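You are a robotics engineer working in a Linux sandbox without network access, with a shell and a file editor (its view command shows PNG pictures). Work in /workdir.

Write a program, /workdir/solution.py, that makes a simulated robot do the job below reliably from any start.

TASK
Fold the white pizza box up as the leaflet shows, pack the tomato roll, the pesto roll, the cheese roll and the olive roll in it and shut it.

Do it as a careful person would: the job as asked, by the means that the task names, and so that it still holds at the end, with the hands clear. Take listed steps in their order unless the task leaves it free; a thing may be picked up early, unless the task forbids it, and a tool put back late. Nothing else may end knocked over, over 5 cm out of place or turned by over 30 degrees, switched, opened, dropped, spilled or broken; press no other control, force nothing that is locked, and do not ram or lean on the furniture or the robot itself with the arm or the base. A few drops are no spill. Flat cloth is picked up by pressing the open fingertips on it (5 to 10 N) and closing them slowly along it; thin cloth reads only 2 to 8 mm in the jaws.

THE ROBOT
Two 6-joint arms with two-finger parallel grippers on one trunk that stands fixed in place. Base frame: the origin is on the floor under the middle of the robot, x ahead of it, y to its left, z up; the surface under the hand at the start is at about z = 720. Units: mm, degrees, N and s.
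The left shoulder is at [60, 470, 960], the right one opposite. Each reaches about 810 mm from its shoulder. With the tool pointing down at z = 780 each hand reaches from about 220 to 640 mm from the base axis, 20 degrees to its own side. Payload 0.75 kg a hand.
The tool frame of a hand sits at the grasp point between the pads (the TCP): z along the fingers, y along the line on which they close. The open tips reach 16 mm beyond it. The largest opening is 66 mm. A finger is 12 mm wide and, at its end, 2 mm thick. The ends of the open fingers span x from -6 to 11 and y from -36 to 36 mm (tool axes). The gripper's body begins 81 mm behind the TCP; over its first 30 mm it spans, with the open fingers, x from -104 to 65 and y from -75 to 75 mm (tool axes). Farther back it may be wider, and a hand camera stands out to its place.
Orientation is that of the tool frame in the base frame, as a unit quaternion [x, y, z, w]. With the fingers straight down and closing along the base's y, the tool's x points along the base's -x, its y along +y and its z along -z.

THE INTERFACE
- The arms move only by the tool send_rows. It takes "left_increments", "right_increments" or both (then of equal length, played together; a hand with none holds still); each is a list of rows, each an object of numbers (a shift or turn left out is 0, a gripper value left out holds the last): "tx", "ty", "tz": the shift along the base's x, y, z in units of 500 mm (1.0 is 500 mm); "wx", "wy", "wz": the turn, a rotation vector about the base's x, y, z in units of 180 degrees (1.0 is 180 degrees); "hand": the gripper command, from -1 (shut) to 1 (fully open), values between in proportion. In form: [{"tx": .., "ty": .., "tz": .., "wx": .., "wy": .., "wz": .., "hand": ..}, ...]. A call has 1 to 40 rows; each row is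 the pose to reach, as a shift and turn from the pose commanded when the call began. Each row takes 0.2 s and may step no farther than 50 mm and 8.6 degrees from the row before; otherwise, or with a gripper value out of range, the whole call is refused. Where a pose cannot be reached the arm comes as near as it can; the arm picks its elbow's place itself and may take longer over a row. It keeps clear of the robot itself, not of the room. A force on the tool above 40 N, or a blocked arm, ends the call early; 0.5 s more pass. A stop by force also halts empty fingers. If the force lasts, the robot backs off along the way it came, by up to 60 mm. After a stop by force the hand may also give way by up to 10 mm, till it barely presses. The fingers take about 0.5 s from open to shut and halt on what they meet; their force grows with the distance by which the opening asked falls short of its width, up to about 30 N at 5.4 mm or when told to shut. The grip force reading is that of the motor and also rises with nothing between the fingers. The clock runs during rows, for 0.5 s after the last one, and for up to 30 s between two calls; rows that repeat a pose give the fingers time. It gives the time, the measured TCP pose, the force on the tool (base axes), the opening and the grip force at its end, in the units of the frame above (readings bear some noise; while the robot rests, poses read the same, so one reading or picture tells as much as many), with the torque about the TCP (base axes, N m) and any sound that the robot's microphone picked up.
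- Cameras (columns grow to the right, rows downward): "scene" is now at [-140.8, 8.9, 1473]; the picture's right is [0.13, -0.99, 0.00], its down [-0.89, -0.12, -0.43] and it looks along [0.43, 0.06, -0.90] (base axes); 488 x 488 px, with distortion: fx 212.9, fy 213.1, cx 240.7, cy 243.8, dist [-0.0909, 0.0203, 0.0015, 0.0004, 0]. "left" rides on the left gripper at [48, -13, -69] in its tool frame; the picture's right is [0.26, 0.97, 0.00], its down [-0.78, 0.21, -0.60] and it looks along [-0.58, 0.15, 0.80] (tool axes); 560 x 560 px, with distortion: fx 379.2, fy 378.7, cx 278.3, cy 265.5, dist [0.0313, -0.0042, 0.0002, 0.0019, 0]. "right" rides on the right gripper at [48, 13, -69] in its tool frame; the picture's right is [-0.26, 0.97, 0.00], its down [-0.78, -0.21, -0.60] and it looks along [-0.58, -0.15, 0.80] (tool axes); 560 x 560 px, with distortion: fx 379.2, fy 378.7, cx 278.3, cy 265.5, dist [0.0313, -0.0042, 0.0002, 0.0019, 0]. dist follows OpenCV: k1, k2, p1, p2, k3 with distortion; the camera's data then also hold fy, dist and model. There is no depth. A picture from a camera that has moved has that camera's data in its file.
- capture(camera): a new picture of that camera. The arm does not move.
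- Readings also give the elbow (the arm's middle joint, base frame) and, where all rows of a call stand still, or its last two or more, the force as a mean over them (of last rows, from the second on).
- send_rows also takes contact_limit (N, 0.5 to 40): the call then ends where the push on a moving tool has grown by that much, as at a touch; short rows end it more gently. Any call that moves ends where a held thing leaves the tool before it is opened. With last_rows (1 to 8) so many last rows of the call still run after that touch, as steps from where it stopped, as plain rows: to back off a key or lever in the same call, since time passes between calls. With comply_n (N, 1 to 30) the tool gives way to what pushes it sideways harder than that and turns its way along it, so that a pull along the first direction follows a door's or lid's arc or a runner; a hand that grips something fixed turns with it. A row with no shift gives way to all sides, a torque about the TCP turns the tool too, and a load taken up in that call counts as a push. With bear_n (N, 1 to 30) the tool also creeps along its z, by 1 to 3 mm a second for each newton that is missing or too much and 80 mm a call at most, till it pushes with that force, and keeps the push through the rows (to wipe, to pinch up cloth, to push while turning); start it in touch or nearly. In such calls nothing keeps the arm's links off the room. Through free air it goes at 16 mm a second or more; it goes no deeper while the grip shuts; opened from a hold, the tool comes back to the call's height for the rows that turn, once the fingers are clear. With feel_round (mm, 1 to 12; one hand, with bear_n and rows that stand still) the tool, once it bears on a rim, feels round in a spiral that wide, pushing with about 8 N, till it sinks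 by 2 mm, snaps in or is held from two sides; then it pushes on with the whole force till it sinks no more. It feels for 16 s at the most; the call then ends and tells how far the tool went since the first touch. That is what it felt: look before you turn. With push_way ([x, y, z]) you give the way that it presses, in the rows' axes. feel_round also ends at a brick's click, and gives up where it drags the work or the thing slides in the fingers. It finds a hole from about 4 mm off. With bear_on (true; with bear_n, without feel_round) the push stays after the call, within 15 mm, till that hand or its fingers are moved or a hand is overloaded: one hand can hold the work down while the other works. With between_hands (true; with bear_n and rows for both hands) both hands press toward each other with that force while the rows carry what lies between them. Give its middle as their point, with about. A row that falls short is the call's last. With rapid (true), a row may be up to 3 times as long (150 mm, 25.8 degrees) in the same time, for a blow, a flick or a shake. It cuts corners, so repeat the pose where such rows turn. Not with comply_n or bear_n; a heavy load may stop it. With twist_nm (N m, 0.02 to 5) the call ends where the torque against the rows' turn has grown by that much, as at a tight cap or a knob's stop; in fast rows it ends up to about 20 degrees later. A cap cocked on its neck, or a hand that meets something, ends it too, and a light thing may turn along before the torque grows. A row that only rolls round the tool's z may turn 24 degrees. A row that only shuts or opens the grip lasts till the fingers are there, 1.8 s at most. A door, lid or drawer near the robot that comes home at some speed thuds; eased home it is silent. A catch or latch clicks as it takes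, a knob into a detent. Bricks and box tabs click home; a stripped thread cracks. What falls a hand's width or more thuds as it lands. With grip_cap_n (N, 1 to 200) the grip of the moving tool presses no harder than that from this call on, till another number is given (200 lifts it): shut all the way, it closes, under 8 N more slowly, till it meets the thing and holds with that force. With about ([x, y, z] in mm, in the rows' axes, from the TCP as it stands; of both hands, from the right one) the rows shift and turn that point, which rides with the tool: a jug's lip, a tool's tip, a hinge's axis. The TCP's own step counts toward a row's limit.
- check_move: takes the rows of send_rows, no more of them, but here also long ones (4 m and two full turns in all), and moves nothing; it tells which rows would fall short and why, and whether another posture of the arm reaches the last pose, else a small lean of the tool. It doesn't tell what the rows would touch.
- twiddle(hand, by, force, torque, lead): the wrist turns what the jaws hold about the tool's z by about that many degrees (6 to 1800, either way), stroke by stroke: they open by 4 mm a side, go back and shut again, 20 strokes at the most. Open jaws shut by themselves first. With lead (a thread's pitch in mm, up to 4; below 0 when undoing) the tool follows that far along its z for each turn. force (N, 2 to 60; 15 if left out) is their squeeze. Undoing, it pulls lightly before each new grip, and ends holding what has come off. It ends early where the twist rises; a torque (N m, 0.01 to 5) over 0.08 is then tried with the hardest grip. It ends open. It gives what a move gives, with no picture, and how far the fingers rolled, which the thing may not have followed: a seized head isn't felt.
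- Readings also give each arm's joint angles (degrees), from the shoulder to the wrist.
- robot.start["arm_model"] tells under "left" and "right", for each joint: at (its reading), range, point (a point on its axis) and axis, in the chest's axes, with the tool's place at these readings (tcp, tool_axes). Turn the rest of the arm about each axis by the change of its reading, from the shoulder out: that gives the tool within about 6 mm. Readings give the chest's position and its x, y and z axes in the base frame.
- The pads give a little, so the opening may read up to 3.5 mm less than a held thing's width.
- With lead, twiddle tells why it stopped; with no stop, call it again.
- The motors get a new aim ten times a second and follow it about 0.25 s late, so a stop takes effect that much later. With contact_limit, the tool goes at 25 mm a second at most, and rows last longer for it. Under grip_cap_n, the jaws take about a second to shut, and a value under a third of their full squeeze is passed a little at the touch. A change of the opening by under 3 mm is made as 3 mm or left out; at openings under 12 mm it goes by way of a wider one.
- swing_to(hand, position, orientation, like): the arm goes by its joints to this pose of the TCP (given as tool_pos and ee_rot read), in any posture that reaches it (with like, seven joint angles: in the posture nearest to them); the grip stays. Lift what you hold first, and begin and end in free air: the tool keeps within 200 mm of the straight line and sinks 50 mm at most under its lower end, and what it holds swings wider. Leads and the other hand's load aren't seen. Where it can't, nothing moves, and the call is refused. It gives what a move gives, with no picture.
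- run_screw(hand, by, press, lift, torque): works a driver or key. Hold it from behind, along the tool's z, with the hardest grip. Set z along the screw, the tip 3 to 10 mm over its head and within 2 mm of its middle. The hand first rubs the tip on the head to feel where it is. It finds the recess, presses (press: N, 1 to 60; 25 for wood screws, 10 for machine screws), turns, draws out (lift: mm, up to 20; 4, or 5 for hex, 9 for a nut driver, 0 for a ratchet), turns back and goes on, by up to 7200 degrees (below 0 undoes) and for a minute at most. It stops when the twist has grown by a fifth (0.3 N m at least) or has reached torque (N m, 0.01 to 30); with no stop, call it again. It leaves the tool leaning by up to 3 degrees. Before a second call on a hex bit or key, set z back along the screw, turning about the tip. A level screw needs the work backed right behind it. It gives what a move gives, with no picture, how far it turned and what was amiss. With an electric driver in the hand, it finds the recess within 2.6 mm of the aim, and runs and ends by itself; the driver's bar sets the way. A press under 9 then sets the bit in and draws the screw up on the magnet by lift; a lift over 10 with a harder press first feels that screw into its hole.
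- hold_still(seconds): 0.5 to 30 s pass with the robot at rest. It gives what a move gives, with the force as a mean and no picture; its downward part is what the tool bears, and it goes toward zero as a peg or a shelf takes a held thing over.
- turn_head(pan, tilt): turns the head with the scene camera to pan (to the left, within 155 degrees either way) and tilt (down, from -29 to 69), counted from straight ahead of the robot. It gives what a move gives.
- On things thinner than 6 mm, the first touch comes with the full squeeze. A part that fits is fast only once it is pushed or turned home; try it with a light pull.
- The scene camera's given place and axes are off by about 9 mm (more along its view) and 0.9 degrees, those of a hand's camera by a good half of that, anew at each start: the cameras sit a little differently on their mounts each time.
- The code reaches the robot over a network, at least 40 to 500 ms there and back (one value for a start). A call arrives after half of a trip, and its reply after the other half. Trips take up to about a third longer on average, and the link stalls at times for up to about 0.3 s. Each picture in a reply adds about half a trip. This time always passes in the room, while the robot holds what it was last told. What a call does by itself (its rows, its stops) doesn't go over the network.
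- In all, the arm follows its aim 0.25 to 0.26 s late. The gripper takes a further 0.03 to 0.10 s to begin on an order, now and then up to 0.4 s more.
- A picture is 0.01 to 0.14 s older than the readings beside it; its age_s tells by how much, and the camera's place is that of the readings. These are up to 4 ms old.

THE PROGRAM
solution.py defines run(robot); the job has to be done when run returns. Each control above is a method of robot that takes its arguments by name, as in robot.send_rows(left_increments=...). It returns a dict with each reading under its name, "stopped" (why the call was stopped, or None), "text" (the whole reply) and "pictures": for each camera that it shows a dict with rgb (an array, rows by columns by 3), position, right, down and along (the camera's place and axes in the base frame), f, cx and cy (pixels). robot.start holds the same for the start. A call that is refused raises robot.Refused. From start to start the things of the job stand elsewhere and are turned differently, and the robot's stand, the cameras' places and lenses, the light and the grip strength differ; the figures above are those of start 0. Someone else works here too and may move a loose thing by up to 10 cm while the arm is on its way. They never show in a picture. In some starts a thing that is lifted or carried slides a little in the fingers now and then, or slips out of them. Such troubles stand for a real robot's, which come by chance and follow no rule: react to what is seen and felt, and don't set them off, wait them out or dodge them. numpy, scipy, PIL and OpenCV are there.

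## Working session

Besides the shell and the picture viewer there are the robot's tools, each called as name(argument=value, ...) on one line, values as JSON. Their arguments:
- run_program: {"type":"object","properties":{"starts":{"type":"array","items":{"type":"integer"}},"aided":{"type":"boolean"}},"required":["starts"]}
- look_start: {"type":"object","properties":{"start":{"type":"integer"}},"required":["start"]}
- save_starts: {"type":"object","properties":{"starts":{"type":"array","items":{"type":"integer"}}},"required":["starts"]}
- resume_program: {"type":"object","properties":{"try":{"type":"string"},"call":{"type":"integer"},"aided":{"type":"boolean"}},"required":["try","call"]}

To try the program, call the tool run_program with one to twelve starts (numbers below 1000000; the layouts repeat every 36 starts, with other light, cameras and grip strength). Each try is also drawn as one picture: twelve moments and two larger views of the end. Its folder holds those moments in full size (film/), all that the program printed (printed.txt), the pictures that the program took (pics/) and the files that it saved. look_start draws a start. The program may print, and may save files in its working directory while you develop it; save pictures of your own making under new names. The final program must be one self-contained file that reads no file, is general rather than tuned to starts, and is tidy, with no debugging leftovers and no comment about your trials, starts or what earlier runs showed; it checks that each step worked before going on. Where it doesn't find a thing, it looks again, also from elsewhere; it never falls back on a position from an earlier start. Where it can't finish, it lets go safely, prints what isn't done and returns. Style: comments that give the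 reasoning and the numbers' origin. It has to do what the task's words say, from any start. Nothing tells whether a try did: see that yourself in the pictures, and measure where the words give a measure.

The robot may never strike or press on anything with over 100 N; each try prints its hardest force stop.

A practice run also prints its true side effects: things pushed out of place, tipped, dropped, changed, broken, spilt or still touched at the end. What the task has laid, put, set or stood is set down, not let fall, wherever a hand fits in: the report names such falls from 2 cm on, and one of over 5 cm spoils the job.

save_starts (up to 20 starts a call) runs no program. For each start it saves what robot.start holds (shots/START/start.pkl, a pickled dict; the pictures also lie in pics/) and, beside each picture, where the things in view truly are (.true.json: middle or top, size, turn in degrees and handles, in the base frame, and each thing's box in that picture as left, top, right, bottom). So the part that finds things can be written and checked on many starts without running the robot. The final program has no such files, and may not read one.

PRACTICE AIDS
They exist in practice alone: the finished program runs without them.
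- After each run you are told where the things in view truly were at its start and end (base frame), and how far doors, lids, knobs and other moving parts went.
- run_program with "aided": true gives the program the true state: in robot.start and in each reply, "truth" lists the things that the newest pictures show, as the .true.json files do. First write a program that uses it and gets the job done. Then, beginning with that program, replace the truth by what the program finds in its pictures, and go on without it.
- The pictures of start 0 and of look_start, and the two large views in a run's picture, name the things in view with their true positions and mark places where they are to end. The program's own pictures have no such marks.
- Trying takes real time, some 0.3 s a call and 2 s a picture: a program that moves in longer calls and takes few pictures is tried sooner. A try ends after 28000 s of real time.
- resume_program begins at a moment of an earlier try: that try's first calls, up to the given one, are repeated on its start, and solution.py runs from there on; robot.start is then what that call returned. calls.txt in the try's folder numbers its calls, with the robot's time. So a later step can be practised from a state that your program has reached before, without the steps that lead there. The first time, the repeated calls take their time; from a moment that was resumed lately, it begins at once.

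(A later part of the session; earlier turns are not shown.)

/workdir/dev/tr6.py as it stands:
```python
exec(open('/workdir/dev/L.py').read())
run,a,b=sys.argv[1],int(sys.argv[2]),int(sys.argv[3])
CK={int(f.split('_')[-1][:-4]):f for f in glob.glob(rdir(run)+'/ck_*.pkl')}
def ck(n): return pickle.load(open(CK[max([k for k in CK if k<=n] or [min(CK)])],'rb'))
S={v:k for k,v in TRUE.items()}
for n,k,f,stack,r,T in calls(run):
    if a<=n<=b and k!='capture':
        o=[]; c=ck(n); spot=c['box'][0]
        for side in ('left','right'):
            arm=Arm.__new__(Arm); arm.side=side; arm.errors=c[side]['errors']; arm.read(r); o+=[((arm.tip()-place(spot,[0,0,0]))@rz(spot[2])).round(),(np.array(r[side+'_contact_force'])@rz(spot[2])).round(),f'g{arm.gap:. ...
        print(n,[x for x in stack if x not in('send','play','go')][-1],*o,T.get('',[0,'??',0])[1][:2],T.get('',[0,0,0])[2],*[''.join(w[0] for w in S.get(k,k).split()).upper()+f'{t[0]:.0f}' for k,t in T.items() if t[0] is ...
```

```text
truly, at the start (base frame, mm): white pizza box middle [398.0, 267.0, 721.0], turned 23.0 degrees; tomato roll middle [419.0, -70.0, 742.0], turned 50.0 degrees; white pizza box inside top [397.0, 269.0, 723.0], turned 23.0 degrees; pesto roll middle [361.0, -139.0, 742.0], turned 130.0 degrees; cheese roll middle [493.0, -132.0, 742.0], turned -150.0 degrees; olive roll middle [435.0, -201.0, 742.0], turned -70.0 degrees; serving board middle [427.0, -135.0, 726.0], turned 50.0 degrees; white pizza box left side middle [283.0, 219.0, 721.0], turned to 0.0 degrees (shut 90.0, open 0.0); white pizza box left front ear middle [330.0, 108.0, 721.0], turned to -0.0 degrees (shut 90.0, open 0.0); white pizza box front wall middle [444.0, 157.0, 721.0], turned to -0.0 degrees (shut 90.0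, open 0.0); white pizza box wall top middle [455.0, 130.0, 721.0], turned to -0.0 degrees (shut 90.0, open 0.0); white pizza box back wall middle [351.0, 378.0, 721.0], turned to -0.0 degrees (shut 90.0, open 0.0); white pizza box left back ear middle [236.0, 329.0, 721.0], turned to 0.0 degrees (shut 90.0, open 0.0); white pizza box inner wall middle [467.0, 104.0, 721.0], turned to -0.0 degrees (shut 90.0, open 0.0); white pizza box right side middle [512.0, 316.0, 721.0], turned to 0.0 degrees (shut 90.0, open 0.0); white pizza box right front ear middle [559.0, 205.0, 721.0], turned to -0.0 degrees (shut 90.0, open 0.0)
truly, at the end (base frame, mm): white pizza box middle [420.0, 138.0, 721.0], turned -1.0 degrees; white pizza box back wall middle [421.0, 233.0, 747.0], turned to 87.6 degrees (shut 90.0, open 0.0); white pizza box lid middle [420.0, 145.0, 769.0], turned to 94.5 degrees (shut 90.0, open 0.0); white pizza box left lid wing middle [324.0, 144.0, 749.0], turned to 88.0 degrees (shut 90.0, open 0.0); white pizza box left side middle [320.0, 140.0, 747.0], turned to 89.6 degrees (shut 90.0, open 0.0)
truly, parts that move: white pizza box left side turns from 90 (shut) to 0 (open) degrees: 0 at the start, 0 to 141.6 on the way, 89.6 at the end; white pizza box left front ear turns from 90 (shut) to 0 (open) degrees: -0 at the start, -11.6 to 155.1 on the way, 89.6 at the end; white pizza box front wall turns from 90 (shut) to 0 (open) degrees: -0 at the start, -2.6 to 91.3 on the way, 89.4 at the end; white pizza box wall top turns from 90 (shut) to 0 (open) degrees: -0 at the start, -0.1 to 97.5 on the way, 89.2 at the end; white pizza box back wall turns from 90 (shut) to 0 (open) degrees: -0 at the start, -0.7 to 90.5 on the way, 87.6 at the end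; white pizza box left back ear turns from 90 (shut) to 0 (open) degrees: 0 at the start, -11.8 to 157.5 on the way, 89.5 at the end; white pizza box inner wall turns from 90 (shut) to 0 (open) degrees: -0 at the start, -0 to 109.2 on the way, 90 at the end; white pizza box right side turns from 90 (shut) to 0 (open) degrees: 0 at the start, 0 to 148.5 on the way, 89.6 at the end
(F23) 222lookl [1 2 0]; bend(F16 max155) 239lookl [1 3 1] NFE88/88; bend(F17 max158) 250lookl [1 2 0] NBE89/88; bend(F17 max151) 269lookl [1 3 1] FFE88/88; bend(F16 max157) 281lookl [2 2 1] FBE89/88;
== turn_in_ears ck283 t596 [409.0, 250.0] y0 FS88 FFE88 FBE88 NS84 NFE88 NBE88
 nip(F30 max28) 299lookl [0 3 1] IW7/10; nip(F32 max42) 315lookl [0 2 1] IW15/18; carry_by_side(F21) 325lookl [3 3 0]; 340cal [ 0.5  0.2  0.  -0.4 -2.5  1.7] [393.2  79.3   0.3];
== start_inner_wall ck340 t703 [389.0, 75.0] y0 IW18 FS85 FFE88 NS84 NFE88
  ! 361 ['roll_front', 'trace'] stopped in row 11 (right hand): the held thing left the tool []
  ! 363 ['lock_front', 'roll_front'] stopped in row 3 (right hand): the held thing left the tool; []
 roll_front(F30)  ! 372 ['lock_front', 'seat_front']  ['heard: click, click']
 seat_front(F29) 393lookl [4 3 1];
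== lock_front ck393 t810 [387.0, 73.0] y-1 FW89 WT91 IW89 FS89 FFE90 FBE88 NS89 NFE90 NBE88
 nip(F30 max8) 409lookl [4 5 1] LF7/nan;  ! 422 ['fold', 'nip'] stopped in row 2 (left hand): the force on the tool passed i []
 nip(F35 max41) 425lookl [4 4 1] LF18/nan; 432lookl [3 3 1]; lift_lid(F25 max0) 442lookl [3 4 1] BW34/34 L-1/nan LF19/nan;
== raise_back ck442 t916 [422.0, 37.0] y-1 FW90 WT91 IW90 BW34 FS89 FFE90 FBE90 NS89 NFE90 NBE90
 445lookl [4 4 0]; bend(F23 max152) 457lookl [7 6 0] FWG87/nan BW34/nan; 460lookl [6 6 1]; bend(F26 max151) 472lookl [6 6 1] NWG88/nan BW34/nan; 475lookl [4 4 1]; 477lookl [6 7 1] LF1/2 BW33/nan; bend(F26 max129) 488lookl [2 7 1] LF79/76;
== fold_lid_flaps ck492 t1059 [419.0, 11.0] y-1 L-1 LF76 FWG88 NWG87
 494lookr [3 3 1]; 497board [ 406. -294.  -40.] [397.0, -298.0]; move_roll(F29) 513lookr [3 2 1]; 516board [ 404. -293.  -41.] [397.0, -298.0]; move_roll(F27) 532lookr [4 4 1]; 535board [ 405. -295.  -41.] [397.0, -298.0]; move_roll(F28) 551lookr [4 3 1]; 554board [ 403. -294.  -41.] [397.0, -298.0]; move_roll(F25) 570lookr [4 3 1];
== pack ck571 t1193 [419.0, 11.0] y-1 FW89 WT89 IW90 BW32 LF76 FS89 FFE90 NS89 NFE90 NBE90
 573lookl [4 4 1] BW32/32 L-2/-1 LF78/nan; close_lid(F18) 616lookl [4 4 0] L93/92 BW89/nan LF90/88;
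== shut ck616 t1295 [419.0, 9.0] y-1 FW89 WT89 IW90 L92 LF88 FFE90 NS90 NWG88 NFE90 NBE91
 drag_box(F24) 627lookl [1 3 1]; 630board [ 404. -293.  -41.] [397.0, -298.0]; drag_board(F28) 644board [ 437. -132.  -38.] [432.0, -137.0];
== put_board_back ck644 t1346 [420.0, 138.0] y-1 FW89 WT89 IW90 BW88 LF85 FFE90 NS90 NFE90 NBE90
END [420.0, 138.0] y-1 BW88 L94 FBE90 NS90 NWG88 NBE90

start 102: the program ran to its end; ended at 1233 s after 626 calls; force stops 4, the hardest at 49 N; side effects: none; picture: runs/106_start102/film.png
truly, at the start (base frame, mm): white pizza box middle [443.0, 258.0, 721.0], turned -17.0 degrees; tomato roll middle [399.0, -131.0, 742.0], turned 144.0 degrees; white pizza box inside top [444.0, 260.0, 723.0], turned -17.0 degrees; pesto roll middle [472.0, -184.0, 742.0], turned -136.0 degrees; cheese roll middle [456.0, -54.0, 742.0], turned -56.0 degrees; olive roll middle [529.0, -107.0, 742.0], turned 24.0 degrees; white pizza box front wall middle [409.0, 144.0, 721.0], turned to -0.0 degrees (shut 90.0, open 0.0); white pizza box wall top middle [401.0, 116.0, 721.0], turned to -0.0 degrees (shut 90.0, open 0.0); white pizza box inner wall middle [392.0, 89.0, 721.0], turned to -0.0 degrees (shut 90.0, open 0.0); white pizza box left front ear middle [290.0, 179.0, 721.0], turned to -0.0 degrees (shut 90.0, open 0.0); white pizza box left side middle [324.0, 294.0, 721.0], turned to 0.0 degrees (shut 90.0, open 0.0); white pizza box right front ear middle [528.0, 108.0, 721.0], turned to -0.0 degrees (shut 90.0, open 0.0); white pizza box right side middle [563.0, 222.0, 721.0], turned to 0.0 degrees (shut 90.0, open 0.0); serving board middle [464.0, -119.0, 726.0], turned 144.0 degrees; white pizza box back wall middle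 [478.0, 373.0, 721.0], turned to -0.0 degrees (shut 90.0, open 0.0); white pizza box left back ear middle [358.0, 408.0, 721.0], turned to 0.0 degrees (shut 90.0, open 0.0)
truly, at the end (base frame, mm): white pizza box middle [416.0, 154.0, 721.0], turned -1.0 degrees; white pizza box left back ear middle [348.0, 247.0, 747.0], turned to 89.5 degrees (shut 90.0, open 0.0); white pizza box back wall middle [418.0, 250.0, 747.0], turned to 87.6 degrees (shut 90.0, open 0.0); white pizza box lid middle [416.0, 162.0, 769.0], turned to 94.5 degrees (shut 90.0, open 0.0); white pizza box left lid wing middle [321.0, 161.0, 749.0], turned to 88.0 degrees (shut 90.0, open 0.0); white pizza box left side middle [317.0, 157.0, 747.0], turned to 89.6 degrees (shut 90.0, open 0.0); white pizza box right lid wing middle [511.0, 157.0, 749.0], turned to 88.0 degrees (shut 90.0, open 0.0)
truly, parts that move: white pizza box front wall turns from 90 (shut) to 0 (open) degrees: -0 at the start, -2.9 to 91.1 on the way, 89.4 at the end; white pizza box wall top turns from 90 (shut) to 0 (open) degrees: -0 at the start, -0.1 to 97.3 on the way, 88 at the end; white pizza box inner wall turns from 90 (shut) to 0 (open) degrees: -0 at the start, -0 to 109.6 on the way, 91.1 at the end; white pizza box left front ear turns from 90 (shut) to 0 (open) degrees: -0 at the start, -10.3 to 153.1 on the way, 89.6 at the end; white pizza box left side turns from 90 (shut) to 0 (open) degrees: 0 at the start, 0 to 141 on the way, 89.6 at the end; white pizza box right front ear turns from 90 (shut) to 0 (open) degrees: -0 at the start, -41.1 to 155.1 on the way, 89.6 at the end; white pizza box right side turns from 90 (shut) to 0 (open) degrees: 0 at the start, 0 to 151.5 on the way, 89.9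 at the end; white pizza box back wall turns from 90 (shut) to 0 (open) degrees: -0 at the start, -0.6 to 90.5 on the way, 87.6 at the end
[410.0, 254.0] y-1 FS89 FFE89 FBE88 NS84 NFE87 NBE88
 nip(F35 max29) 273lookl [1 1 0] IW8/10; nip(F35 max40) 289lookl [1 0 0] IW15/17; carry_by_side(F29) 299lookl [2 1 0]; 314cal [-1.5 -0.6  0.   4.3  0.9  3.2] [389.7  78.8  -1. ];
== start_inner_wall ck314 t616 [388.0, 77.0] y-1 IW17 FS86 FFE88 NS84 NFE87
  ! 335 ['roll_front', 'trace'] stopped in row 9 (right hand): the held thing left the tool; []
  ! 336 ['roll_front', 'trace'] stopped in row 6 (right hand): the held thing left the tool; []
  ! 340 ['lock_front', 'roll_front'] stopped in row 3 (right hand): the held thing left the tool; []
 roll_front(F26) seat_front(F28)  ! 359 ['land', 'touch_down']  ['heard: click, click']
 368lookl [2 1 1];
== lock_front ck368 t714 [386.0, 77.0] y-2 FW89 WT90 IW90 FS90 FFE90 FBE88 NS89 NFE90 NBE88
  ! 381 ['fold', 'nip'] stopped in row 2 (left hand): the force on the tool passed i []
 nip(F35 max33) 384lookl [0 1 1] LF12/nan; 391lookl [1 0 0]; lift_lid(F28 max0) 401lookl [1 0 1] BW34/34 L8/nan LF12/nan;
== raise_back ck401 t783 [422.0, 38.0] y-1 FW90 WT90 IW91 BW34 FS90 FFE90 FBE90 NS89 NFE90 NBE90
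 404lookl [3 0 1];  ! 405 ['move_to', 'travel']  ['left hand out of reach, approached as far as the arm can: ro']
 bend(F24 max0) 420lookl [1 0 1] FWG0/nan BW34/nan; bend(F23 max152) 433lookl [2 3 0] FWG86/nan BW31/nan; 436lookl [2 0 1]; 440lookl [1 1 0]; bend(F25 max152) 450lookl [-1  0  0] NWG91/nan BW31/35; 453lookl [ 2 -1  1]; 455lookl [1 3 0] LF-13/-2 BW31/nan; bend(F24 max131) 466lookl [-1  3  0] LF79/77;
== fold_lid_flaps ck470 t968 [420.0, 12.0] y-1 LF77 FWG88 NWG88
 472lookr [1 1 0]; 475board [ 401. -296.  -38.] [395.0, -303.0]; move_roll(F25) 491lookr [1 1 0]; 494board [ 393. -307.  -38.] [395.0, -303.0]; move_roll(F24) 510lookr [0 0 0]; 513board [ 394. -306.  -37.] [395.0, -303.0]; move_roll(F25) 529lookr [0 1 0]; 532board [ 392. -305.  -37.] [395.0, -303.0]; move_roll(F23) 548lookr [1 1 0];
== pack ck549 t1087 [420.0, 12.0] y-1 FW89 WT88 IW91 BW37 LF77 FS90 FFE90 NS89 NFE90 NBE90
 551lookl [0 1 1] BW36/nan L0/-0 LF78/77; close_lid(F20) 594lookl [3 8 0] L86/92 BW97/nan LF48/88;
== shut ck594 t1178 [420.0, 11.0] y-1 FW89 WT88 IW91 L92 LF88 FFE90 NS90 NWG88 NFE90 NBE90
 drag_box(F24) 607lookl [7 3 0]; 610board [ 393. -307.  -39.] [395.0, -303.0]; drag_board(F31) 624board [ 478. -112.  -36.] [477.0, -107.0];
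== put_board_back ck624 t1229 [416.0, 154.0] y-1 FW89 WT88 IW91 BW88 L94 LF85 FFE90 NFE90 NBE90
END [416.0, 154.0] y-1 BW88 L94 FWG88 FBE90 NS90 NWG88 NBE90

start 103: the program ran to its end; ended at 1196 s after 593 calls; force stops 3, the hardest at 53 N; side effects: none; picture: runs/106_start103/film.png
truly, at the start (base frame, mm): white pizza box middle [459.0, 252.0, 721.0], turned -14.0 degrees; tomato roll middle [436.0, -236.0, 742.0], turned -136.0 degrees; white pizza box inside top [460.0, 254.0, 723.0], turned -14.0 degrees; pesto roll middle [500.0, -173.0, 742.0], turned -56.0 degrees; cheese roll middle [369.0, -167.0, 742.0], turned 24.0 degrees; olive roll middle [434.0, -104.0, 742.0], turned 104.0 degrees; serving board middle [435.0, -170.0, 726.0], turned -136.0 degrees; white pizza box left front ear middle [309.0, 167.0, 721.0], turned to -0.0 degrees (shut 90.0, open 0.0); white pizza box inner wall middle [415.0, 81.0, 721.0], turned to -0.0 degrees (shut 90.0, open 0.0); white pizza box front wall middle [430.0, 136.0, 721.0], turned to -0.0 degrees (shut 90.0, open 0.0); white pizza box left side middle [339.0, 283.0, 721.0], turned to 0.0 degrees (shut 90.0, open 0.0); white pizza box wall top middle [422.0, 108.0, 721.0], turned to -0.0 degrees (shut 90.0, open 0.0); white pizza box right front ear middle [550.0, 105.0, 721.0], turned to -0.0 degrees (shut 90.0, open 0.0); white pizza box left back ear middle [369.0, 399.0, 721.0], turned to 0.0 degrees (shut 90.0, open 0.0); white pizza box back wall middle [489.0, 368.0, 721.0], turned to -0.0 degrees (shut 90.0, open 0.0); white pizza box right side middle [580.0, 221.0, 721.0], turned to 0.0 degrees (shut 90.0, open 0.0)
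truly, at the end (base frame, mm): white pizza box middle [421.0, 115.0, 721.0], turned -1.0 degrees; white pizza box back wall middle [422.0, 210.0, 747.0], turned to 87.6 degrees (shut 90.0, open 0.0); serving board middle [438.0, -169.0, 726.0], turned -138.0 degrees; white pizza box lid middle [421.0, 122.0, 769.0], turned to 94.5 degrees (shut 90.0, open 0.0); white pizza box left lid wing middle [326.0, 121.0, 749.0], turned to 88.0 degrees (shut 90.0, open 0.0); white pizza box left side middle [322.0, 116.0, 747.0], turned to 89.6 degrees (shut 90.0, open 0.0)
truly, parts that move: white pizza box left front ear turns from 90 (shut) to 0 (open) degrees: -0 at the start, -10.2 to 154.2 on the way, 89.6 at the end; white pizza box inner wall turns from 90 (shut) to 0 (open) degrees: -0 at the start, -0 to 109.6 on the way, 90.9 at the end; white pizza box front wall turns from 90 (shut) to 0 (open) degrees: -0 at the start, -1.7 to 91.9 on the way, 89.4 at the end; white pizza box left side turns from 90 (shut) to 0 (open) degrees: 0 at the start, 0 to 140.9 on the way, 89.6 at the end; white pizza box wall top turns from 90 (shut) to 0 (open) degrees: -0 at the start, -0.2 to 97.5 on the way, 88.3 at the end; white pizza box right front ear turns from 90 (shut) to 0 (open) degrees: -0 at the start, -42.7 to 155.8 on the way, 89.6 at the end; white pizza box left back ear turns from 90 (shut) to 0 (open) degrees: 0 at the start, -10.5 to 158.5 on the way, 89.5 at the end; white pizza box back wall turns from 90 (shut) to 0 (open) degrees: -0 at the start, -0.6 to 90.5 on the way, 87.6 at the end
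 1]; bend(F17 max154) 202lookl [-4  0  0] NFE87/88; bend(F22 max158) 213lookl [-4 -1  0] NBE89/88; bend(F25 max156) 232lookl [-4 -1  1] FFE88/89; bend(F19 max154) 244lookl [-4 -1  1] FBE88/87;
== turn_in_ears ck246 t517 [411.0, 255.0] y-1 FS90 FFE89 FBE87 NS84 NFE88 NBE88
 nip(F33 max29) 262lookl [-5 -2  0] IW9/10;  ! 273 ['fold', 'nip'] stopped in row 17 (left hand): the force on the tool passed  []
 nip(F33 max14) 278lookl [-4 -1  0] IW11/12; carry_by_side(F23) 288lookl [-3 -2  0]; 303cal [-1.4 -0.8  0.2  4.1  1.7 -0.4] [391.5  81.5  -1.2];
== start_inner_wall ck303 t617 [394.0, 80.0] y-1 IW12 FS86 FFE88 NS84 NFE88
  ! 325 ['lock_front', 'roll_front'] stopped in row 2 (right hand): the held thing left the tool; []
 roll_front(F35)  ! 336 ['seat_front', 'grip']  ['heard: click, click']
 seat_front(F32) 355lookl [-2  1  1];
== lock_front ck355 t716 [392.0, 79.0] y-2 FW89 WT89 IW90 FS90 FBE87 NS89 NFE90 NBE88
 nip(F32 max33) 371lookl [-1  0  0] LF12/nan; 378lookl [-2  0  1]; lift_lid(F29 max0) 388lookl [-2  0  1] BW35/34 L-1/nan LF12/nan;
== raise_back ck388 t787 [423.0, 37.0] y0 FW90 WT89 IW91 BW34 FS90 FFE90 FBE90 NS89 NFE90 NBE90
 391lookl [-1  0  1];  ! 392 ['move_to', 'travel']  ['left hand out of reach, approached as far as the arm can: ro']
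 bend(F23 max150) 405lookl [0 3 1] FWG87/nan BW35/nan; 408lookl [-3  0  0]; bend(F25 max151) 419lookl [-4  2  0] NWG90/nan BW34/34; 422lookl [-3 -2  1]; 424lookl [0 3 1] LF-1/-1 BW34/nan; bend(F25 max129) 435lookl [-4  2  0] LF79/76;
== fold_lid_flaps ck439 t924 [422.0, 12.0] y0 L-1 LF76 FWG88 NWG87
 441lookr [-3  3  0]; 444board [ 400. -299.  -46.] [407.0, -304.0]; move_roll(F28) 460lookr [-3  2  0]; 463board [ 401. -298.  -46.] [407.0, -304.0]; move_roll(F23) 479lookr [-3  3  0]; 482board [ 399. -297.  -45.] [408.0, -303.0]; move_roll(F28) 498lookr [-3  3  0]; 501board [ 400. -296.  -45.] [408.0, -303.0]; move_roll(F24) 517lookr [-3  3  0];
== pack ck518 t1049 [420.0, 12.0] y0 FW89 WT88 IW91 BW33 LF76 FS90 FFE90 NS89 NFE90 NBE90
 520lookl [-2 -1  0] BW33/33 L-1/-1 LF78/nan; close_lid(F30) 563lookl [ 0 -1  0] L93/94 BW87/nan LF90/86;
== shut ck563 t1145 [421.0, 9.0] y0 FW89 WT88 IW91 L94 LF86 FFE90 NS90 NWG88 NFE90 NBE90
 drag_box(F21) 574lookl [-2 -1  1]; 577board [ 401. -298.  -45.] [408.0, -303.0]; drag_board(F30) 591board [ 431. -163.   43.] [438.0, -169.0];
== put_board_back ck591 t1191 [421.0, 115.0] y-1 FW89 WT88 IW91 LF85 FFE90 NS90 NWG88 NFE90 NBE90
END [421.0, 115.0] y-1 BW88 L94 FBE90 NS90 NWG88 NBE90

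start 104: the program ran to its end; ended at 1266 s after 587 calls; force stops 2, the hardest at 44 N; side effects: none; picture: runs/106_start104/film.png
truly, at the start (base frame, mm): white pizza box middle [468.0, 300.0, 721.0], turned -4.0 degrees; tomato roll middle [451.0, -114.0, 742.0], turned -58.0 degrees; white pizza box inside top [468.0, 302.0, 723.0], turned -4.0 degrees; pesto roll middle [404.0, -38.0, 742.0], turned 22.0 degrees; cheese roll middle [370.0, -165.0, 742.0], turned 102.0 degrees; olive roll middle [322.0, -88.0, 742.0], turned -178.0 degrees; white pizza box left side middle [343.0, 308.0, 721.0], turned to 0.0 degrees (shut 90.0, open 0.0); white pizza box back wall middle [475.0, 420.0, 721.0], turned to -0.0 degrees (shut 90.0, open 0.0); serving board middle [387.0, -101.0, 726.0], turned -58.0 degrees; white pizza box left back ear middle [351.0, 427.0, 721.0], turned to 0.0 degrees (shut 90.0, open 0.0); white pizza box front wall middle [460.0, 180.0, 721.0], turned to -0.0 degrees (shut 90.0, open 0.0); white pizza box left front ear middle [336.0, 188.0, 721.0], turned to -0.0 degrees (shut 90.0, open 0.0); white pizza box right side middle [592.0, 292.0, 721.0], turned to 0.0 degrees (shut 90.0, open 0.0); white pizza box wall top middle [458.0, 152.0, 721.0], turned to -0.0 degrees (shut 90.0, open 0.0); white pizza box right back ear middle [600.0, 411.0, 721.0], turned to 0.0 degrees (shut 90.0, open 0.0); white pizza box inner wall middle [456.0, 123.0, 721.0], turned to -0.0 degrees (shut 90.0, open 0.0)
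truly, at the end (base frame, mm): white pizza box middle [416.0, 173.0, 721.0], turned 1.0 degrees; white pizza box back wall middle [414.0, 268.0, 747.0], turned to 87.6 degrees (shut 90.0, open 0.0); white pizza box lid middle [415.0, 180.0, 769.0], turned to 94.5 degrees (shut 90.0, open 0.0); white pizza box left lid wing middle [320.0, 176.0, 749.0], turned to 88.0 degrees (shut 90.0, open 0.0); white pizza box left side middle [316.0, 172.0, 747.0], turned to 89.6 degrees (shut 90.0, open 0.0); white pizza box right lid wing middle [511.0, 179.0, 749.0], turned to 88.0 degrees (shut 90.0, open 0.0); white pizza box right side middle [515.0, 175.0, 747.0], turned to 89.9 degrees (shut 90.0, open 0.0)
truly, parts that move: white pizza box left side turns from 90 (shut) to 0 (open) degrees: 0 at the start, 0 to 141 on the way, 89.6 at the end; white pizza box back wall turns from 90 (shut) to 0 (open) degrees: -0 at the start, -0.7 to 90.5 on the way, 87.6 at the end; white pizza box left back ear turns from 90 (shut) to 0 (open) degrees: 0 at the start, -9.1 to 157.8 on the way, 89.5 at the end; white pizza box front wall turns from 90 (shut) to 0 (open) degrees: -0 at the start, -3.5 to 91.6 on the way, 89.4 at the end; white pizza box left front ear turns from 90 (shut) to 0 (open) degrees: -0 at the start, -9.4 to 153.8 on the way, 89.6 at the end; white pizza box right side turns from 90 (shut) to 0 (open) degrees: 0 at the start, 0 to 150.9 on the way, 89.9 at the end; white pizza box wall top turns from 90 (shut) to 0 (open) degrees: -0 at the start, -0.1 to 97.7 on the way, 90.2 at the end; white pizza box right back ear turns from 90 (shut) to 0 (open) degrees: 0 at the start, -38.8 to 155.2 on the way, 89.5 at the end
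36 max141) 169lookl [ 5 -5 -1] NS83/82 NFE-1/-1 NBE-2/-1;
== raise_sides ck171 t361 [418.0, 229.0] y0 FS86 NS82 NFE-1 NBE-1
 carry_by_side(F21) 181lookl [ 7 -6 -1]; bend(F16 max154) 198lookl [ 6 -6 -1] NFE87/87; bend(F18 max158) 209lookl [ 6 -5  0] NBE89/88; bend(F16 max153) 228lookl [ 6 -5 -1] FFE87/87; bend(F18 max155) 240lookl [ 7 -5 -1] FBE89/88;
== turn_in_ears ck242 t536 [402.0, 257.0] y1 FS89 FFE87 FBE88 NS82 NFE87 NBE88
 nip(F37 max29) 258lookl [ 7 -6  0] IW8/11; nip(F31 max40) 274lookl [ 7 -6 -1] IW14/17; carry_by_side(F25) 284lookl [ 3 -5  0]; 299cal [-0.4  0.1 -0.  -1.7  1.7  0.5] [392.2  78.7  -0.4];
== start_inner_wall ck299 t643 [389.0, 84.0] y0 IW17 FS86 FFE87 NS82 NFE87
  ! 321 ['lock_front', 'roll_front'] stopped in row 2 (right hand): the held thing left the tool; []
 roll_front(F28)  ! 333 ['lock_front', 'seat_front']  ['heard: click, click']
 seat_front(F27) 351lookl [ 3 -5 -1];
== lock_front ck351 t750 [386.0, 81.0] y0 FW89 WT91 IW88 FS90 FFE90 FBE88 NS89 NFE90 NBE88
 nip(F29 max34) 367lookl [ 4 -4  0] LF10/nan; 374lookl [ 2 -6 -1]; lift_lid(F20 max0) 384lookl [ 4 -5 -1] BW34/34 L2/nan LF9/nan;
== raise_back ck384 t828 [421.0, 44.0] y2 FW90 WT91 IW89 BW34 FS90 FFE90 FBE89 NS89 NFE90 NBE89
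 387lookl [ 2 -5 -1]; bend(F22 max150) 399lookl [ 4 -3 -1] FWG87/nan BW35/nan; 402lookl [ 2 -5 -1]; bend(F15 max152) 413lookl [ 2 -6 -1] NWG90/nan BW34/34; 416lookl [ 2 -5 -1]; 418lookl [ 3 -2 -1] LF-2/-2 BW34/nan; bend(F24 max128) 429lookl [-1 -2 -1] LF78/75;
== fold_lid_flaps ck433 t967 [417.0, 21.0] y2 BW34 L1 LF75 FWG88 NWG87
 435lookr [ 1 -7 -1]; 438board [ 394. -298.   30.] [387.0, -293.0]; move_roll(F27) 454lookr [ 1 -6 -1]; 457board [ 380. -303.   31.] [387.0, -293.0]; move_roll(F24) 473lookr [ 1 -7 -1]; 476board [ 381. -305.   31.] [387.0, -293.0]; move_roll(F26) 492lookr [ 1 -6 -1]; 495board [ 382. -304.   30.] [387.0, -293.0]; move_roll(F24) 511lookr [ 1 -6 -1];
== pack ck512 t1104 [417.0, 21.0] y2 FW89 WT90 IW89 BW34 LF75 FS90 FFE90 NS89 NFE90 NBE89
 514lookl [ 3 -3 -1] BW35/nan L0/1 LF79/75; close_lid(F18) 557lookl [ 4 -4  0] L94/92 BW88/nan LF90/88;
== shut ck557 t1208 [417.0, 19.0] y1 FW89 WT90 IW89 L92 LF88 FFE90 NS90 NWG88 NFE90 NBE90
 drag_box(F23) 568lookl [ 3 -6 -1]; 571board [ 380. -303.   31.] [387.0, -293.0]; drag_board(F33) 585board [ 404. -100.   32.] [408.0, -91.0];
== put_board_back ck585 t1261 [416.0, 173.0] y1 FW89 WT90 IW89 BW88 LF85 FFE90 FBE90 NFE90 NBE90
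END [416.0, 173.0] y1 BW88 L94 FS90 FWG88 FBE90 NS90 NWG88 NBE90

start 105: the program ran to its end; ended at 808 s after 398 calls; force stops 9, the hardest at 49 N; side effects: roll board was pushed out of place; picture: runs/106_start105/film.png
truly, at the start (base frame, mm): white pizza box middle [450.0, 226.0, 721.0], turned -24.0 degrees; tomato roll middle [502.0, -227.0, 742.0], turned -124.0 degrees; white pizza box inside top [451.0, 227.0, 723.0], turned -24.0 degrees; pesto roll middle [552.0, -152.0, 742.0], turned -44.0 degrees; cheese roll middle [422.0, -174.0, 742.0], turned 36.0 degrees; olive roll middle [472.0, -99.0, 742.0], turned 116.0 degrees; white pizza box front wall middle [402.0, 116.0, 721.0], turned to -0.0 degrees (shut 90.0, open 0.0); white pizza box wall top middle [390.0, 90.0, 721.0], turned to -0.0 degrees (shut 90.0, open 0.0); white pizza box inner wall middle [379.0, 64.0, 721.0], turned to -0.0 degrees (shut 90.0, open 0.0); serving board middle [487.0, -163.0, 726.0], turned -124.0 degrees; white pizza box left front ear middle [288.0, 166.0, 721.0], turned to -0.0 degrees (shut 90.0, open 0.0); white pizza box left side middle [336.0, 276.0, 721.0], turned to 0.0 degrees (shut 90.0, open 0.0); white pizza box right front ear middle [516.0, 66.0, 721.0], turned to -0.0 degrees (shut 90.0, open 0.0); white pizza box right side middle [564.0, 176.0, 721.0], turned to 0.0 degrees (shut 90.0, open 0.0); white pizza box back wall middle [499.0, 335.0, 721.0], turned to -0.0 degrees (shut 90.0, open 0.0); white pizza box left back ear middle [384.0, 385.0, 721.0], turned to 0.0 degrees (shut 90.0, open 0.0)
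truly, at the end (base frame, mm): white pizza box middle [395.0, 78.0, 722.0], turned -3.0 degrees; tomato roll middle [417.0, -370.0, 742.0], turned -123.0 degrees; white pizza box inside top [395.0, 80.0, 723.0], turned -3.0 degrees; pesto roll middle [467.0, -295.0, 742.0], turned -43.0 degrees; cheese roll middle [337.0, -317.0, 742.0], turned 37.0 degrees; olive roll middle [387.0, -242.0, 742.0], turned 117.0 degrees; white pizza box lid flap middle [413.0, 422.0, 722.0], turned to 0.0 degrees (shut 90.0, open 0.0); white pizza box left lid wing middle [293.0, 321.0, 722.0], turned to 0.0 degrees (shut 90.0, open 0.0); serving board middle [402.0, -306.0, 726.0], turned -123.0 degrees; white pizza box lid middle [407.0, 312.0, 722.0], turned to -0.0 degrees (shut 90.0, open 0.0); white pizza box right lid wing middle [522.0, 309.0, 722.0], turned to 0.1 degrees (shut 90.0, open 0.0); white pizza box left back ear middle [318.0, 174.0, 756.0], turned to 87.9 degrees (shut 90.0, open 0.0); white pizza box back wall middle [401.0, 198.0, 722.0], turned to 0.0 degrees (shut 90.0, open 0.0); white pizza box right back ear middle [479.0, 165.0, 754.0], turned to 87.8 degrees (shut 90.0, open 0.0)
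truly, parts that move: white pizza box front wall turns from 90 (shut) to 0 (open) degrees: -0 at the start, -3 to 119.9 on the way, 69.1 at the end; white pizza box wall top turns from 90 (shut) to 0 (open) degrees: -0 at the start, -0.1 to 10.5 on the way, 1.8 at the end; white pizza box inner wall turns from 90 (shut) to 0 (open) degrees: -0 at the start, -0 to 38.8 on the way, 17.8 at the end; white pizza box left front ear turns from 90 (shut) to 0 (open) degrees: -0 at the start, -11.3 to 158 on the way, 93.8 at the end; white pizza box left side turns from 90 (shut) to 0 (open) degrees: 0 at the start, 0 to 141.4 on the way, 67.8 at the end; white pizza box right front ear turns from 90 (shut) to 0 (open) degrees: -0 at the start, -48.4 to 158.6 on the way, 94 at the end; white pizza box right side turns from 90 (shut) to 0 (open) degrees: 0 at the start, 0 to 153.7 on the way, 72.2 at the end; white pizza box back wall turns from 90 (shut) to 0 (open) degrees: -0 at the start, -0.9 to 0.7 on the way, 0 at the end
 [-0.2 -0.   0.1  2.4 -1.9  0.6] [449.4 231.8 -23.3]; edge 286.0;
== get_ready ck37 t65 [450.0, 226.0] y-24 
 39board [ 488. -152.  -33.] [487.0, -163.0]; 41board [ 486. -151.  -33.] [487.0, -163.0]; drag_board(F29) 55board [ 415. -303.  -32.] [402.0, -306.0];
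== make_room ck56 t92 [450.0, 226.0] y-24 
 58lookl [-2  3  1]; drag_box(F23) 69lookl [-1  3  1]; nip(F36 max5) 85lookl [-1  4  1] FS3/3; nip(F34 max36) 101lookl [-2  3  0] FS15/15; sweep(F27 max154) 117lookl [-2  4  1] FS91/91 FFE-22/-22 FBE-21/-22; carry_by_side(F29) 130lookl [-2  5  1]; nip(F30 max8) 146lookl [-2  5  1] NS7/8;  ! 159 ['fold', 'nip'] stopped in row 2 (left hand): the force on the tool passed i []
 nip(F36 max40) 162lookl [-2  5  1] NS17/18; carry_by_side(F23) 172lookl [-2  3  1];  ! 183 ['fold', 'sweep'] stopped in row 29 (left hand): the force on the tool passed  []
 sweep(F30 max141) 189lookl [-3  6  0] NS85/84 NFE-1/-1 NBE-2/-1;
== raise_sides ck191 t372 [426.0, 223.0] y-1 FS86 NS84 NFE-1 NBE-1
 carry_by_side(F23) 201lookl [-2  4  1]; bend(F32 max154) 218lookl [-3  5  1] NFE86/88; bend(F26 max158) 229lookl [-2  3  1] NBE90/88; bend(F21 max155) 249lookl [-3  5  0] FFE88/88; bend(F21 max153) 261lookl [-2  4  0] FBE89/88;
== turn_in_ears ck263 t543 [413.0, 252.0] y-1 FS90 FFE88 FBE88 NS84 NFE88 NBE88
 nip(F32 max27) 279lookl [-4  4  1] IW5/9; nip(F32 max39) 295lookl [-4  4  1] IW13/16; carry_by_side(F26) 305lookl [-1  3  1]; 320cal [-0.3 -0.4 -1.1  2.5 -0.5  0.1] [393.7  79.8  -0.2];
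== start_inner_wall ck320 t642 [392.0, 74.0] y-1 WT1 IW16 FS85 FFE88 FBE88 NS84 NFE88
 337lookr [1 5 1];  ! 344 ['roll_front', 'trace'] stopped in row 10 (right hand): the force on the tool passed []
  ! 348 ['roll_front', 'trace'] stopped in row 8 (right hand): the force on the tool passed  []
  ! 352 ['roll_front', 'trace'] stopped in row 9 (right hand): the force on the tool passed  []
  ! 354 ['lock_front', 'roll_front'] stopped in row 4 (right hand): the force on the tool passed  []
  ! 356 ['lock_front', 'roll_front'] stopped in row 4 (right hand): the force on the tool passed  []
  ! 358 ['lock_front', 'roll_front'] stopped in row 4 (right hand): the force on the tool passed  []
 roll_front(F28)  ! 372 ['seat_front', 'rise'] stopped in row 5 (right hand): the force on the tool passed  []
 seat_front(F33) 377lookr [-17  -9   1]; survey_box survey_box
FAILED 398 GiveUp('the box is not to be seen') ['lock_front:1571', 'pinch:1217', 'hover:1098', 'g:1889', 'look:1075'] [395.0, 78.0] y-3 FBE88 NBE88

start 107: the program ran to its end; ended at 1449 s after 697 calls; force stops 5, the hardest at 40 N; side effects: none; picture: runs/106_start107/film.png
truly, at the start (base frame, mm): white pizza box middle [417.0, 109.0, 721.0], turned 4.0 degrees; tomato roll middle [300.0, -289.0, 742.0], turned 177.0 degrees; white pizza box inside top [417.0, 111.0, 723.0], turned 4.0 degrees; pesto roll middle [390.0, -294.0, 742.0], turned -103.0 degrees; cheese roll middle [306.0, -193.0, 742.0], turned -23.0 degrees; olive roll middle [396.0, -198.0, 742.0], turned 57.0 degrees; serving board middle [348.0, -243.0, 726.0], turned 177.0 degrees; white pizza box left side middle [293.0, 100.0, 721.0], turned to 0.0 degrees (shut 90.0, open 0.0); white pizza box left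 front ear middle [302.0, -19.0, 721.0], turned to -0.0 degrees (shut 90.0, open 0.0); white pizza box left back ear middle [284.0, 219.0, 721.0], turned to 0.0 degrees (shut 90.0, open 0.0); white pizza box front wall middle [426.0, -10.0, 721.0], turned to -0.0 degrees (shut 90.0, open 0.0); white pizza box back wall middle [409.0, 229.0, 721.0], turned to -0.0 degrees (shut 90.0, open 0.0); white pizza box wall top middle [428.0, -39.0, 721.0], turned to -0.0 degrees (shut 90.0, open 0.0); white pizza box inner wall middle [430.0, -67.0, 721.0], turned to -0.0 degrees (shut 90.0, open 0.0); white pizza box right side middle [542.0, 119.0, 721.0], turned to 0.0 degrees (shut 90.0, open 0.0); white pizza box right front ear middle [550.0, -1.0, 721.0], turned to -0.0 degrees (shut 90.0, open 0.0)
truly, at the end (base frame, mm): white pizza box middle [426.0, 13.0, 721.0], turned -1.0 degrees; serving board middle [350.0, -259.0, 726.0], turned 177.0 degrees; teal gym shorts middle [659.0, -324.0, 754.0], its own corners (two of the hem, then the upper outer ends) [[613.0, -314.0, 721.0], [622.0, -443.0, 721.0], [726.0, -443.0, 725.0], [752.0, -294.0, 722.0]], the middle of its top edge [679.0, -400.0, 721.0], 18% lying open
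truly, parts that move: white pizza box left side turns from 90 (shut) to 0 (open) degrees: 0 at the start, 0 to 141 on the way, 89.5 at the end; white pizza box left front ear turns from 90 (shut) to 0 (open) degrees: -0 at the start, -10.5 to 154.3 on the way, 89.6 at the end; white pizza box left back ear turns from 90 (shut) to 0 (open) degrees: 0 at the start, -10.7 to 157.8 on the way, 90.4 at the end; white pizza box front wall turns from 90 (shut) to 0 (open) degrees: -0 at the start, -3.1 to 92 on the way, 89.4 at the end; white pizza box back wall turns from 90 (shut) to 0 (open) degrees: -0 at the start, -0.6 to 90.5 on the way, 90.5 at the end; white pizza box wall top turns from 90 (shut) to 0 (open) degrees: -0 at the start, -0.1 to 97.6 on the way, 89.3 at the end; white pizza box inner wall turns from 90 (shut) to 0 (open) degrees: -0 at the start, -0 to 108.8 on the way, 89.9 at the end; white pizza box right side turns from 90 (shut) to 0 (open) degrees: 0 at the start, 0 to 149.2 on the way, 89.8 at the end
F36)  ! 368 ['lock_front', 'seat_front']  ['heard: click, click']
 seat_front(F36) 386lookl [-8  0  1];
== lock_front ck386 t824 [398.0, 81.0] y-2 FW89 WT91 IW89 FS90 FFE90 FBE88 NS89 NFE90 NBE88
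 nip(F35 max34) 402lookl [-5  0  1] LF13/nan; 409lookl [-8  0  1]; lift_lid(F30 max0) 419lookl [-8 -1  1] BW30/27 L1/nan LF14/nan;
== raise_back ck419 t903 [428.0, 38.0] y1 FW90 WT90 IW90 BW27 FS90 FFE90 FBE90 NS89 NFE90 NBE90
 422lookl [-8  0  1];  ! 423 ['move_to', 'travel']  ['left hand out of reach, approached as far as the arm can: ro']
 bend(F24 max149) 436lookl [-5  0  1] FWG88/nan BW30/nan; 439lookl [-8 -1  1]; bend(F28 max152) 451lookl [-6  2  1] NWG88/nan BW30/nan; 454lookl [-8 -1  1]; 456lookl [-4  1  1] LF3/4 BW28/nan; bend(F27 max129) 467lookl [-7  1  1] LF68/nan; 469lookl [-8  2  0] LF78/nan BW29/nan; bend(F25 max130) 480lookl [-8  2  1] LF80/nan;
== fold_lid_flaps ck484 t1077 [428.0, 14.0] y-1 LF77 FWG88 NWG88
 486lookr [-10   0   0]; 489board [ 375. -258.   -3.] [383.0, -265.0]; move_roll(F31) 505lookr [-10   1   0]; 508board [ 376. -257.   -2.] [383.0, -265.0]; move_roll(F28) 524lookr [-10   1   0]; 527board [ 377. -253.   -3.] [383.0, -265.0]; move_roll(F30) 543lookr [-10   1   0]; 546board [ 375. -258.   -3.] [383.0, -265.0]; move_roll(F26) 562lookr [-10   1   0];
== pack ck563 t1213 [426.0, 15.0] y-1 FW89 WT89 IW90 BW29 LF77 FS90 FFE90 NS89 NFE90 NBE90
 565lookl [-7  1  1] BW30/29 L-0/0 LF81/nan; close_lid(F19) 608lookl [-7 -1  0] L94/92 BW89/nan LF90/88;
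== shut ck608 t1319 [426.0, 13.0] y-1 FW89 WT89 IW90 L92 LF88 FFE90 NS90 NWG88 NFE90 NBE90
 611board [ 376. -269.   -3.] [383.0, -265.0]; drag_board(F25) 625board [ 351. -182.   -3.] [355.0, -236.0]; drag_board(F29) 639board [ 334. -290.   -3.] [342.0, -285.0];  ! 650 ['drag_board', 'drag'] stopped in row 3 (right hand): the force on the tool passed  []
 drag_board(F27) 653board [ 334. -286.   -3.] [344.0, -282.0];  ! 664 ['drag_board', 'drag'] stopped in row 3 (right hand): the force on the tool passed  []
 drag_board(F22) 667board [ 340. -265.   -3.] [347.0, -273.0];  ! 678 ['drag_board', 'drag'] stopped in row 3 (right hand): the force on the tool passed  []
 drag_board(F22) 681board [ 340. -269.   -3.] [348.0, -265.0];  ! 692 ['drag_board', 'drag'] stopped in row 3 (right hand): the force on the tool passed  []
 drag_board(F28) 695board [ 340. -263.   -3.] [350.0, -259.0];
== put_board_back ck695 t1444 [426.0, 13.0] y-1 FW89 WT89 IW90 L92 LF88 FFE90 NS90 NWG88 NFE90
END [426.0, 13.0] y-1
```

```bash
cd /workdir; python3 dev/tr6.py 106:95 294 336 'front wall' 'wall top' 'inner wall' 'left side' 'right side' | sed 's/\[[^]]*\] \[[^]]*\] g[0-9]* //' | cut -c1-150; echo; python3 dev/tr6.py 106:105 326 350 'front wall' 'wall top' 'inner wall' 'left side' 'right side'| sed 's/\[[^]]*\] \[[^]]*\] g[0-9]* //' | cut -c1-150
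```

```text
294 travel [  10. -103.   71.] [4. 2. 4.] g0 [390.0, 76.0] -1.0 FW0 WT0 IW14 NS82 FS86 
296 land [   9. -103.   28.] [-10. -12.   8.] g0 [390.0, 76.0] -1.0 FW0 WT0 IW14 NS82 FS86 
297 touch_down [   2. -109.   11.] [5. 4. 5.] g0 [390.0, 76.0] -1.0 FW0 WT0 IW14 NS82 FS86 
298 touch_down [   1. -110.    6.] [2. 2. 9.] g0 [390.0, 76.0] -1.0 FW-0 WT0 IW14 NS82 FS86 
299 touch_down [  -1. -111.    7.] [ 10.  10. -10.] g0 [390.0, 76.0] -1.0 FW-0 WT0 IW14 NS82 FS86 
300 roll_front [  -0. -139.   45.] [ 10.  11. -11.] g0 [390.0, 76.0] -1.0 WT0 IW14 FW-0 NS82 FS86 
301 travel [   3. -212.   65.] [ 13.   8. -10.] g0 [390.0, 76.0] -1.0 IW14 WT0 NS82 FS86 FW-0 
303 roll_front [   1. -214.    5.] [-10.  -7.   8.] g0 [390.0, 76.0] -1.0 IW14 WT0 FW-0 NS82 FS86 
304 trace [   0. -102.   63.] [-10. -13.   8.] g30 [391.0, 77.0] 0.0 WT5 IW21 FW89 NS82 FS86 
305 trace [  0. -88.  47.] [ -8. -10.  19.] g35 [391.0, 77.0] 0.0 WT62 FW91 IW32 NS85 FS86 
306 trace [ -5. -95.  34.] [-8. -7. 15.] g34 [387.0, 73.0] -1.0 WT97 FW88 IW44 NS90 FS90 
307 trace [ -7. -94.  29.] [16. 25.  3.] g36 [387.0, 72.0] -2.0 FW88 WT97 IW48 NS90 FS90 
308 trace [  2. -82.  18.] [-15. -26.  11.] g32 [387.0, 73.0] -2.0 IW51 FW90 WT98 NS90 FS90 
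309 roll_front [  3. -83.  17.] [14. 21.  1.] g28 [387.0, 74.0] -1.0 IW56 FW90 WT98 NS90 FS90 
310 roll_front [  3. -85.  17.] [14. 21. -1.] g24 [388.0, 74.0] -1.0 IW62 FW90 WT97 NS90 FS90 
311 roll_front [  3. -86.  17.] [16. 25. -1.] g22 [388.0, 74.0] -1.0 IW66 FW89 WT95 NS90 FS90 
312 roll_front [  3. -86.  17.] [15. 25.  0.] g22 [388.0, 74.0] -1.0 IW68 FW89 WT93 NS90 FS90 
313 grip [  4. -86.  17.] [ 7. 13. -0.] g22 [388.0, 74.0] -1.0 IW69 FW89 WT93 NS90 FS90 
314 grip [  4. -86.  17.] [ 7. 13. -0.] g23 [388.0, 74.0] -1.0 IW69 FW89 WT92 NS90 FS90 
315 grip [  3. -86.  17.] [ 7. 12.  1.] g21 [388.0, 74.0] -1.0 IW72 FW89 WT90 NS90 FS90 
316 seat_front [  3. -87.  18.] [-10. -21.  11.] g20 [387.0, 74.0] -2.0 IW76 FW89 WT88 NS89 FS90 
317 seat_front [  3. -87.  18.] [-11. -22.  12.] g21 [387.0, 74.0] -2.0 IW81 FW90 WT83 NS89 FS90 
318 seat_front [  2. -90.  17.] [ 9. 14.  1.] g13 [387.0, 74.0] -2.0 IW101 FW89 WT72 NS88 FS90 
319 grip [  3. -90.  17.] [3. 5. 0.] g14 [387.0, 74.0] -2.0 IW101 FW89 WT72 NS88 FS90 
320 seat_front [  3. -90.  14.] [-10. -19.  10.] g15 [387.0, 74.0] -2.0 IW101 FW89 WT72 NS88 FS90 
321 seat_front [  3. -91.  14.] [-12. -22.  10.] g15 [387.0, 74.0] -2.0 IW102 FW89 WT72 NS88 FS90 
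322 seat_front [  2. -90.  11.] [14. 24. -0.] g15 [387.0, 74.0] -2.0 IW102 FW89 WT72 NS88 FS90 
323 grip [  1. -92.  10.] [ 1. -2. -8.] g18 [387.0, 74.0] -2.0 FW89 IW102 WT72 NS88 FS90 
324 rise [  2. -91.  81.] [-3. -4. -9.] g17 [387.0, 74.0] -2.0 IW59 WT55 FW52 NS84 FS89 
325 travel [  3. -85. 125.] [-18. -27.  -1.] g60 [387.0, 74.0] -2.0 IW59 WT55 NS84 FS89 FW52 
327 travel [-99. -91. 193.] [12. 27.  2.] g66 [387.0, 74.0] -2.0 NS84 FS89 IW59 FW52 
329 travel [  0. -86. 125.] [-13. -20.   1.] g60 [387.0, 74.0] -2.0 IW59 WT55 NS84 FW52 FS89 
330 land [  2. -85.  81.] [3. 6. 5.] g60 [387.0, 74.0] -2.0 IW59 WT55 FW52 NS84 FS89 
331 touch_down [  1. -87.  63.] [2. 4. 7.] g60 [387.0, 74.0] -2.0 IW59 WT55 FW52 NS84 FS89 
332 touch_down [  1. -86.  58.] [1. 2. 9.] g60 [387.0, 74.0] -2.0 IW63 WT57 FW51 NS89 FS90 
333 touch_down [  0. -88.  58.] [-4. -4. -6.] g60 [387.0, 74.0] -2.0 IW63 WT57 FW50 NS90 FS90 
334 press_front [  0. -88.  57.] [11. 16. 19.] g60 [387.0, 74.0] -2.0 IW64 WT58 FW50 NS90 FS90 
335 press_front [  0. -88.  57.] [ 6.  7. 25.] g60 [387.0, 74.0] -2.0 IW64 WT58 FW50 NS90 FS90 
336 rise [  2. -88. 107.] [-3. -4. -9.] g60 [387.0, 74.0] -2.0 IW59 WT56 FW49 NS84 FS89 

326 touch_down [  64. -221.  109.] [-17. -10.   1.] g66 [392.0, 74.0] -1.0 NS84 FS85 IW16 WT1 FW-0 
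327 travel [   9. -103.   71.] [5. 3. 4.] g0 [392.0, 74.0] -1.0 FW-0 WT1 IW16 NS84 FS85 
329 land [  12. -103.   27.] [-11. -10.   7.] g0 [392.0, 74.0] -1.0 FW-0 WT1 IW16 NS84 FS85 
330 touch_down [   9. -107.   13.] [4. 3. 6.] g0 [392.0, 74.0] -1.0 FW-0 WT1 IW16 NS84 FS85 
331 touch_down [   9. -107.   13.] [ 5.  3. 12.] g0 [392.0, 74.0] -1.0 FW-0 WT1 IW16 NS84 FS85 
332 touch_down [   5. -112.   13.] [10. 10. -9.] g0 [392.0, 74.0] -1.0 FW-0 WT1 IW16 NS84 FS85 
333 roll_front [   4. -138.   45.] [ 11.   9. -11.] g0 [392.0, 74.0] -1.0 IW16 WT1 FW-0 NS84 FS85 
334 travel [   4. -211.   67.] [13.  9. -8.] g0 [392.0, 74.0] -1.0 IW16 WT1 NS84 FS85 FW-0 
336 travel [-94. -89. 192.] [-12. -26.  -6.] g66 [392.0, 74.0] -1.0 NS84 FS85 FW-0 WT1 
338 travel [  -0. -213.   69.] [12.  9. -8.] g0 [392.0, 74.0] -1.0 IW16 WT1 NS84 FS85 FW-0 
339 roll_front [  -0. -214.    9.] [-9. -7.  8.] g0 [392.0, 74.0] -1.0 IW16 WT1 FW-0 NS84 FS85 
340 trace [  -1. -104.   64.] [-10. -14.   6.] g30 [392.0, 74.0] -1.0 WT4 IW21 FW85 NS84 FS85 
341 trace [ -1. -87.  56.] [-15. -17.  28.] g34 [393.0, 74.0] -1.0 WT6 FW104 IW18 NS71 FS72 
342 trace [  -8. -107.   20.] [ -9. -15.  11.] g31 [393.0, 74.0] -1.0 FW76 WT2 IW18 NS68 FS73 
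343 trace [  -7. -105.   20.] [15. 14.  0.] g30 [393.0, 74.0] -1.0 FW80 WT2 IW18 NS68 FS73 
344 trace [  4. -97.  28.] [8. 8. 2.] g31 [397.0, 79.0] 1.0 FW106 WT2 IW18 NS65 FS66 
345 trace [  4. -97.  28.] [9. 8. 4.] g31 [397.0, 79.0] 1.0 FW104 WT2 IW18 NS65 FS66 
346 trace [  -5. -103.   24.] [ 1.  0. 12.] g32 [392.0, 75.0] -2.0 FW86 WT2 IW18 NS68 FS73 
347 trace [  -5. -105.   24.] [ 7.  4. 10.] g32 [392.0, 74.0] -2.0 FW81 WT2 IW18 NS68 FS73 
348 trace [ -1. -97.  26.] [8. 7. 2.] g31 [395.0, 76.0] -1.0 FW106 WT2 IW18 NS65 FS65 
349 trace [ -1. -97.  26.] [8. 7. 3.] g31 [395.0, 76.0] -1.0 FW105 WT2 IW18 NS65 FS65 
350 trace [ -5. -99.  25.] [ 3.  1. 13.] g33 [393.0, 74.0] -2.0 FW96 WT1 IW18 NS68 FS73 
```

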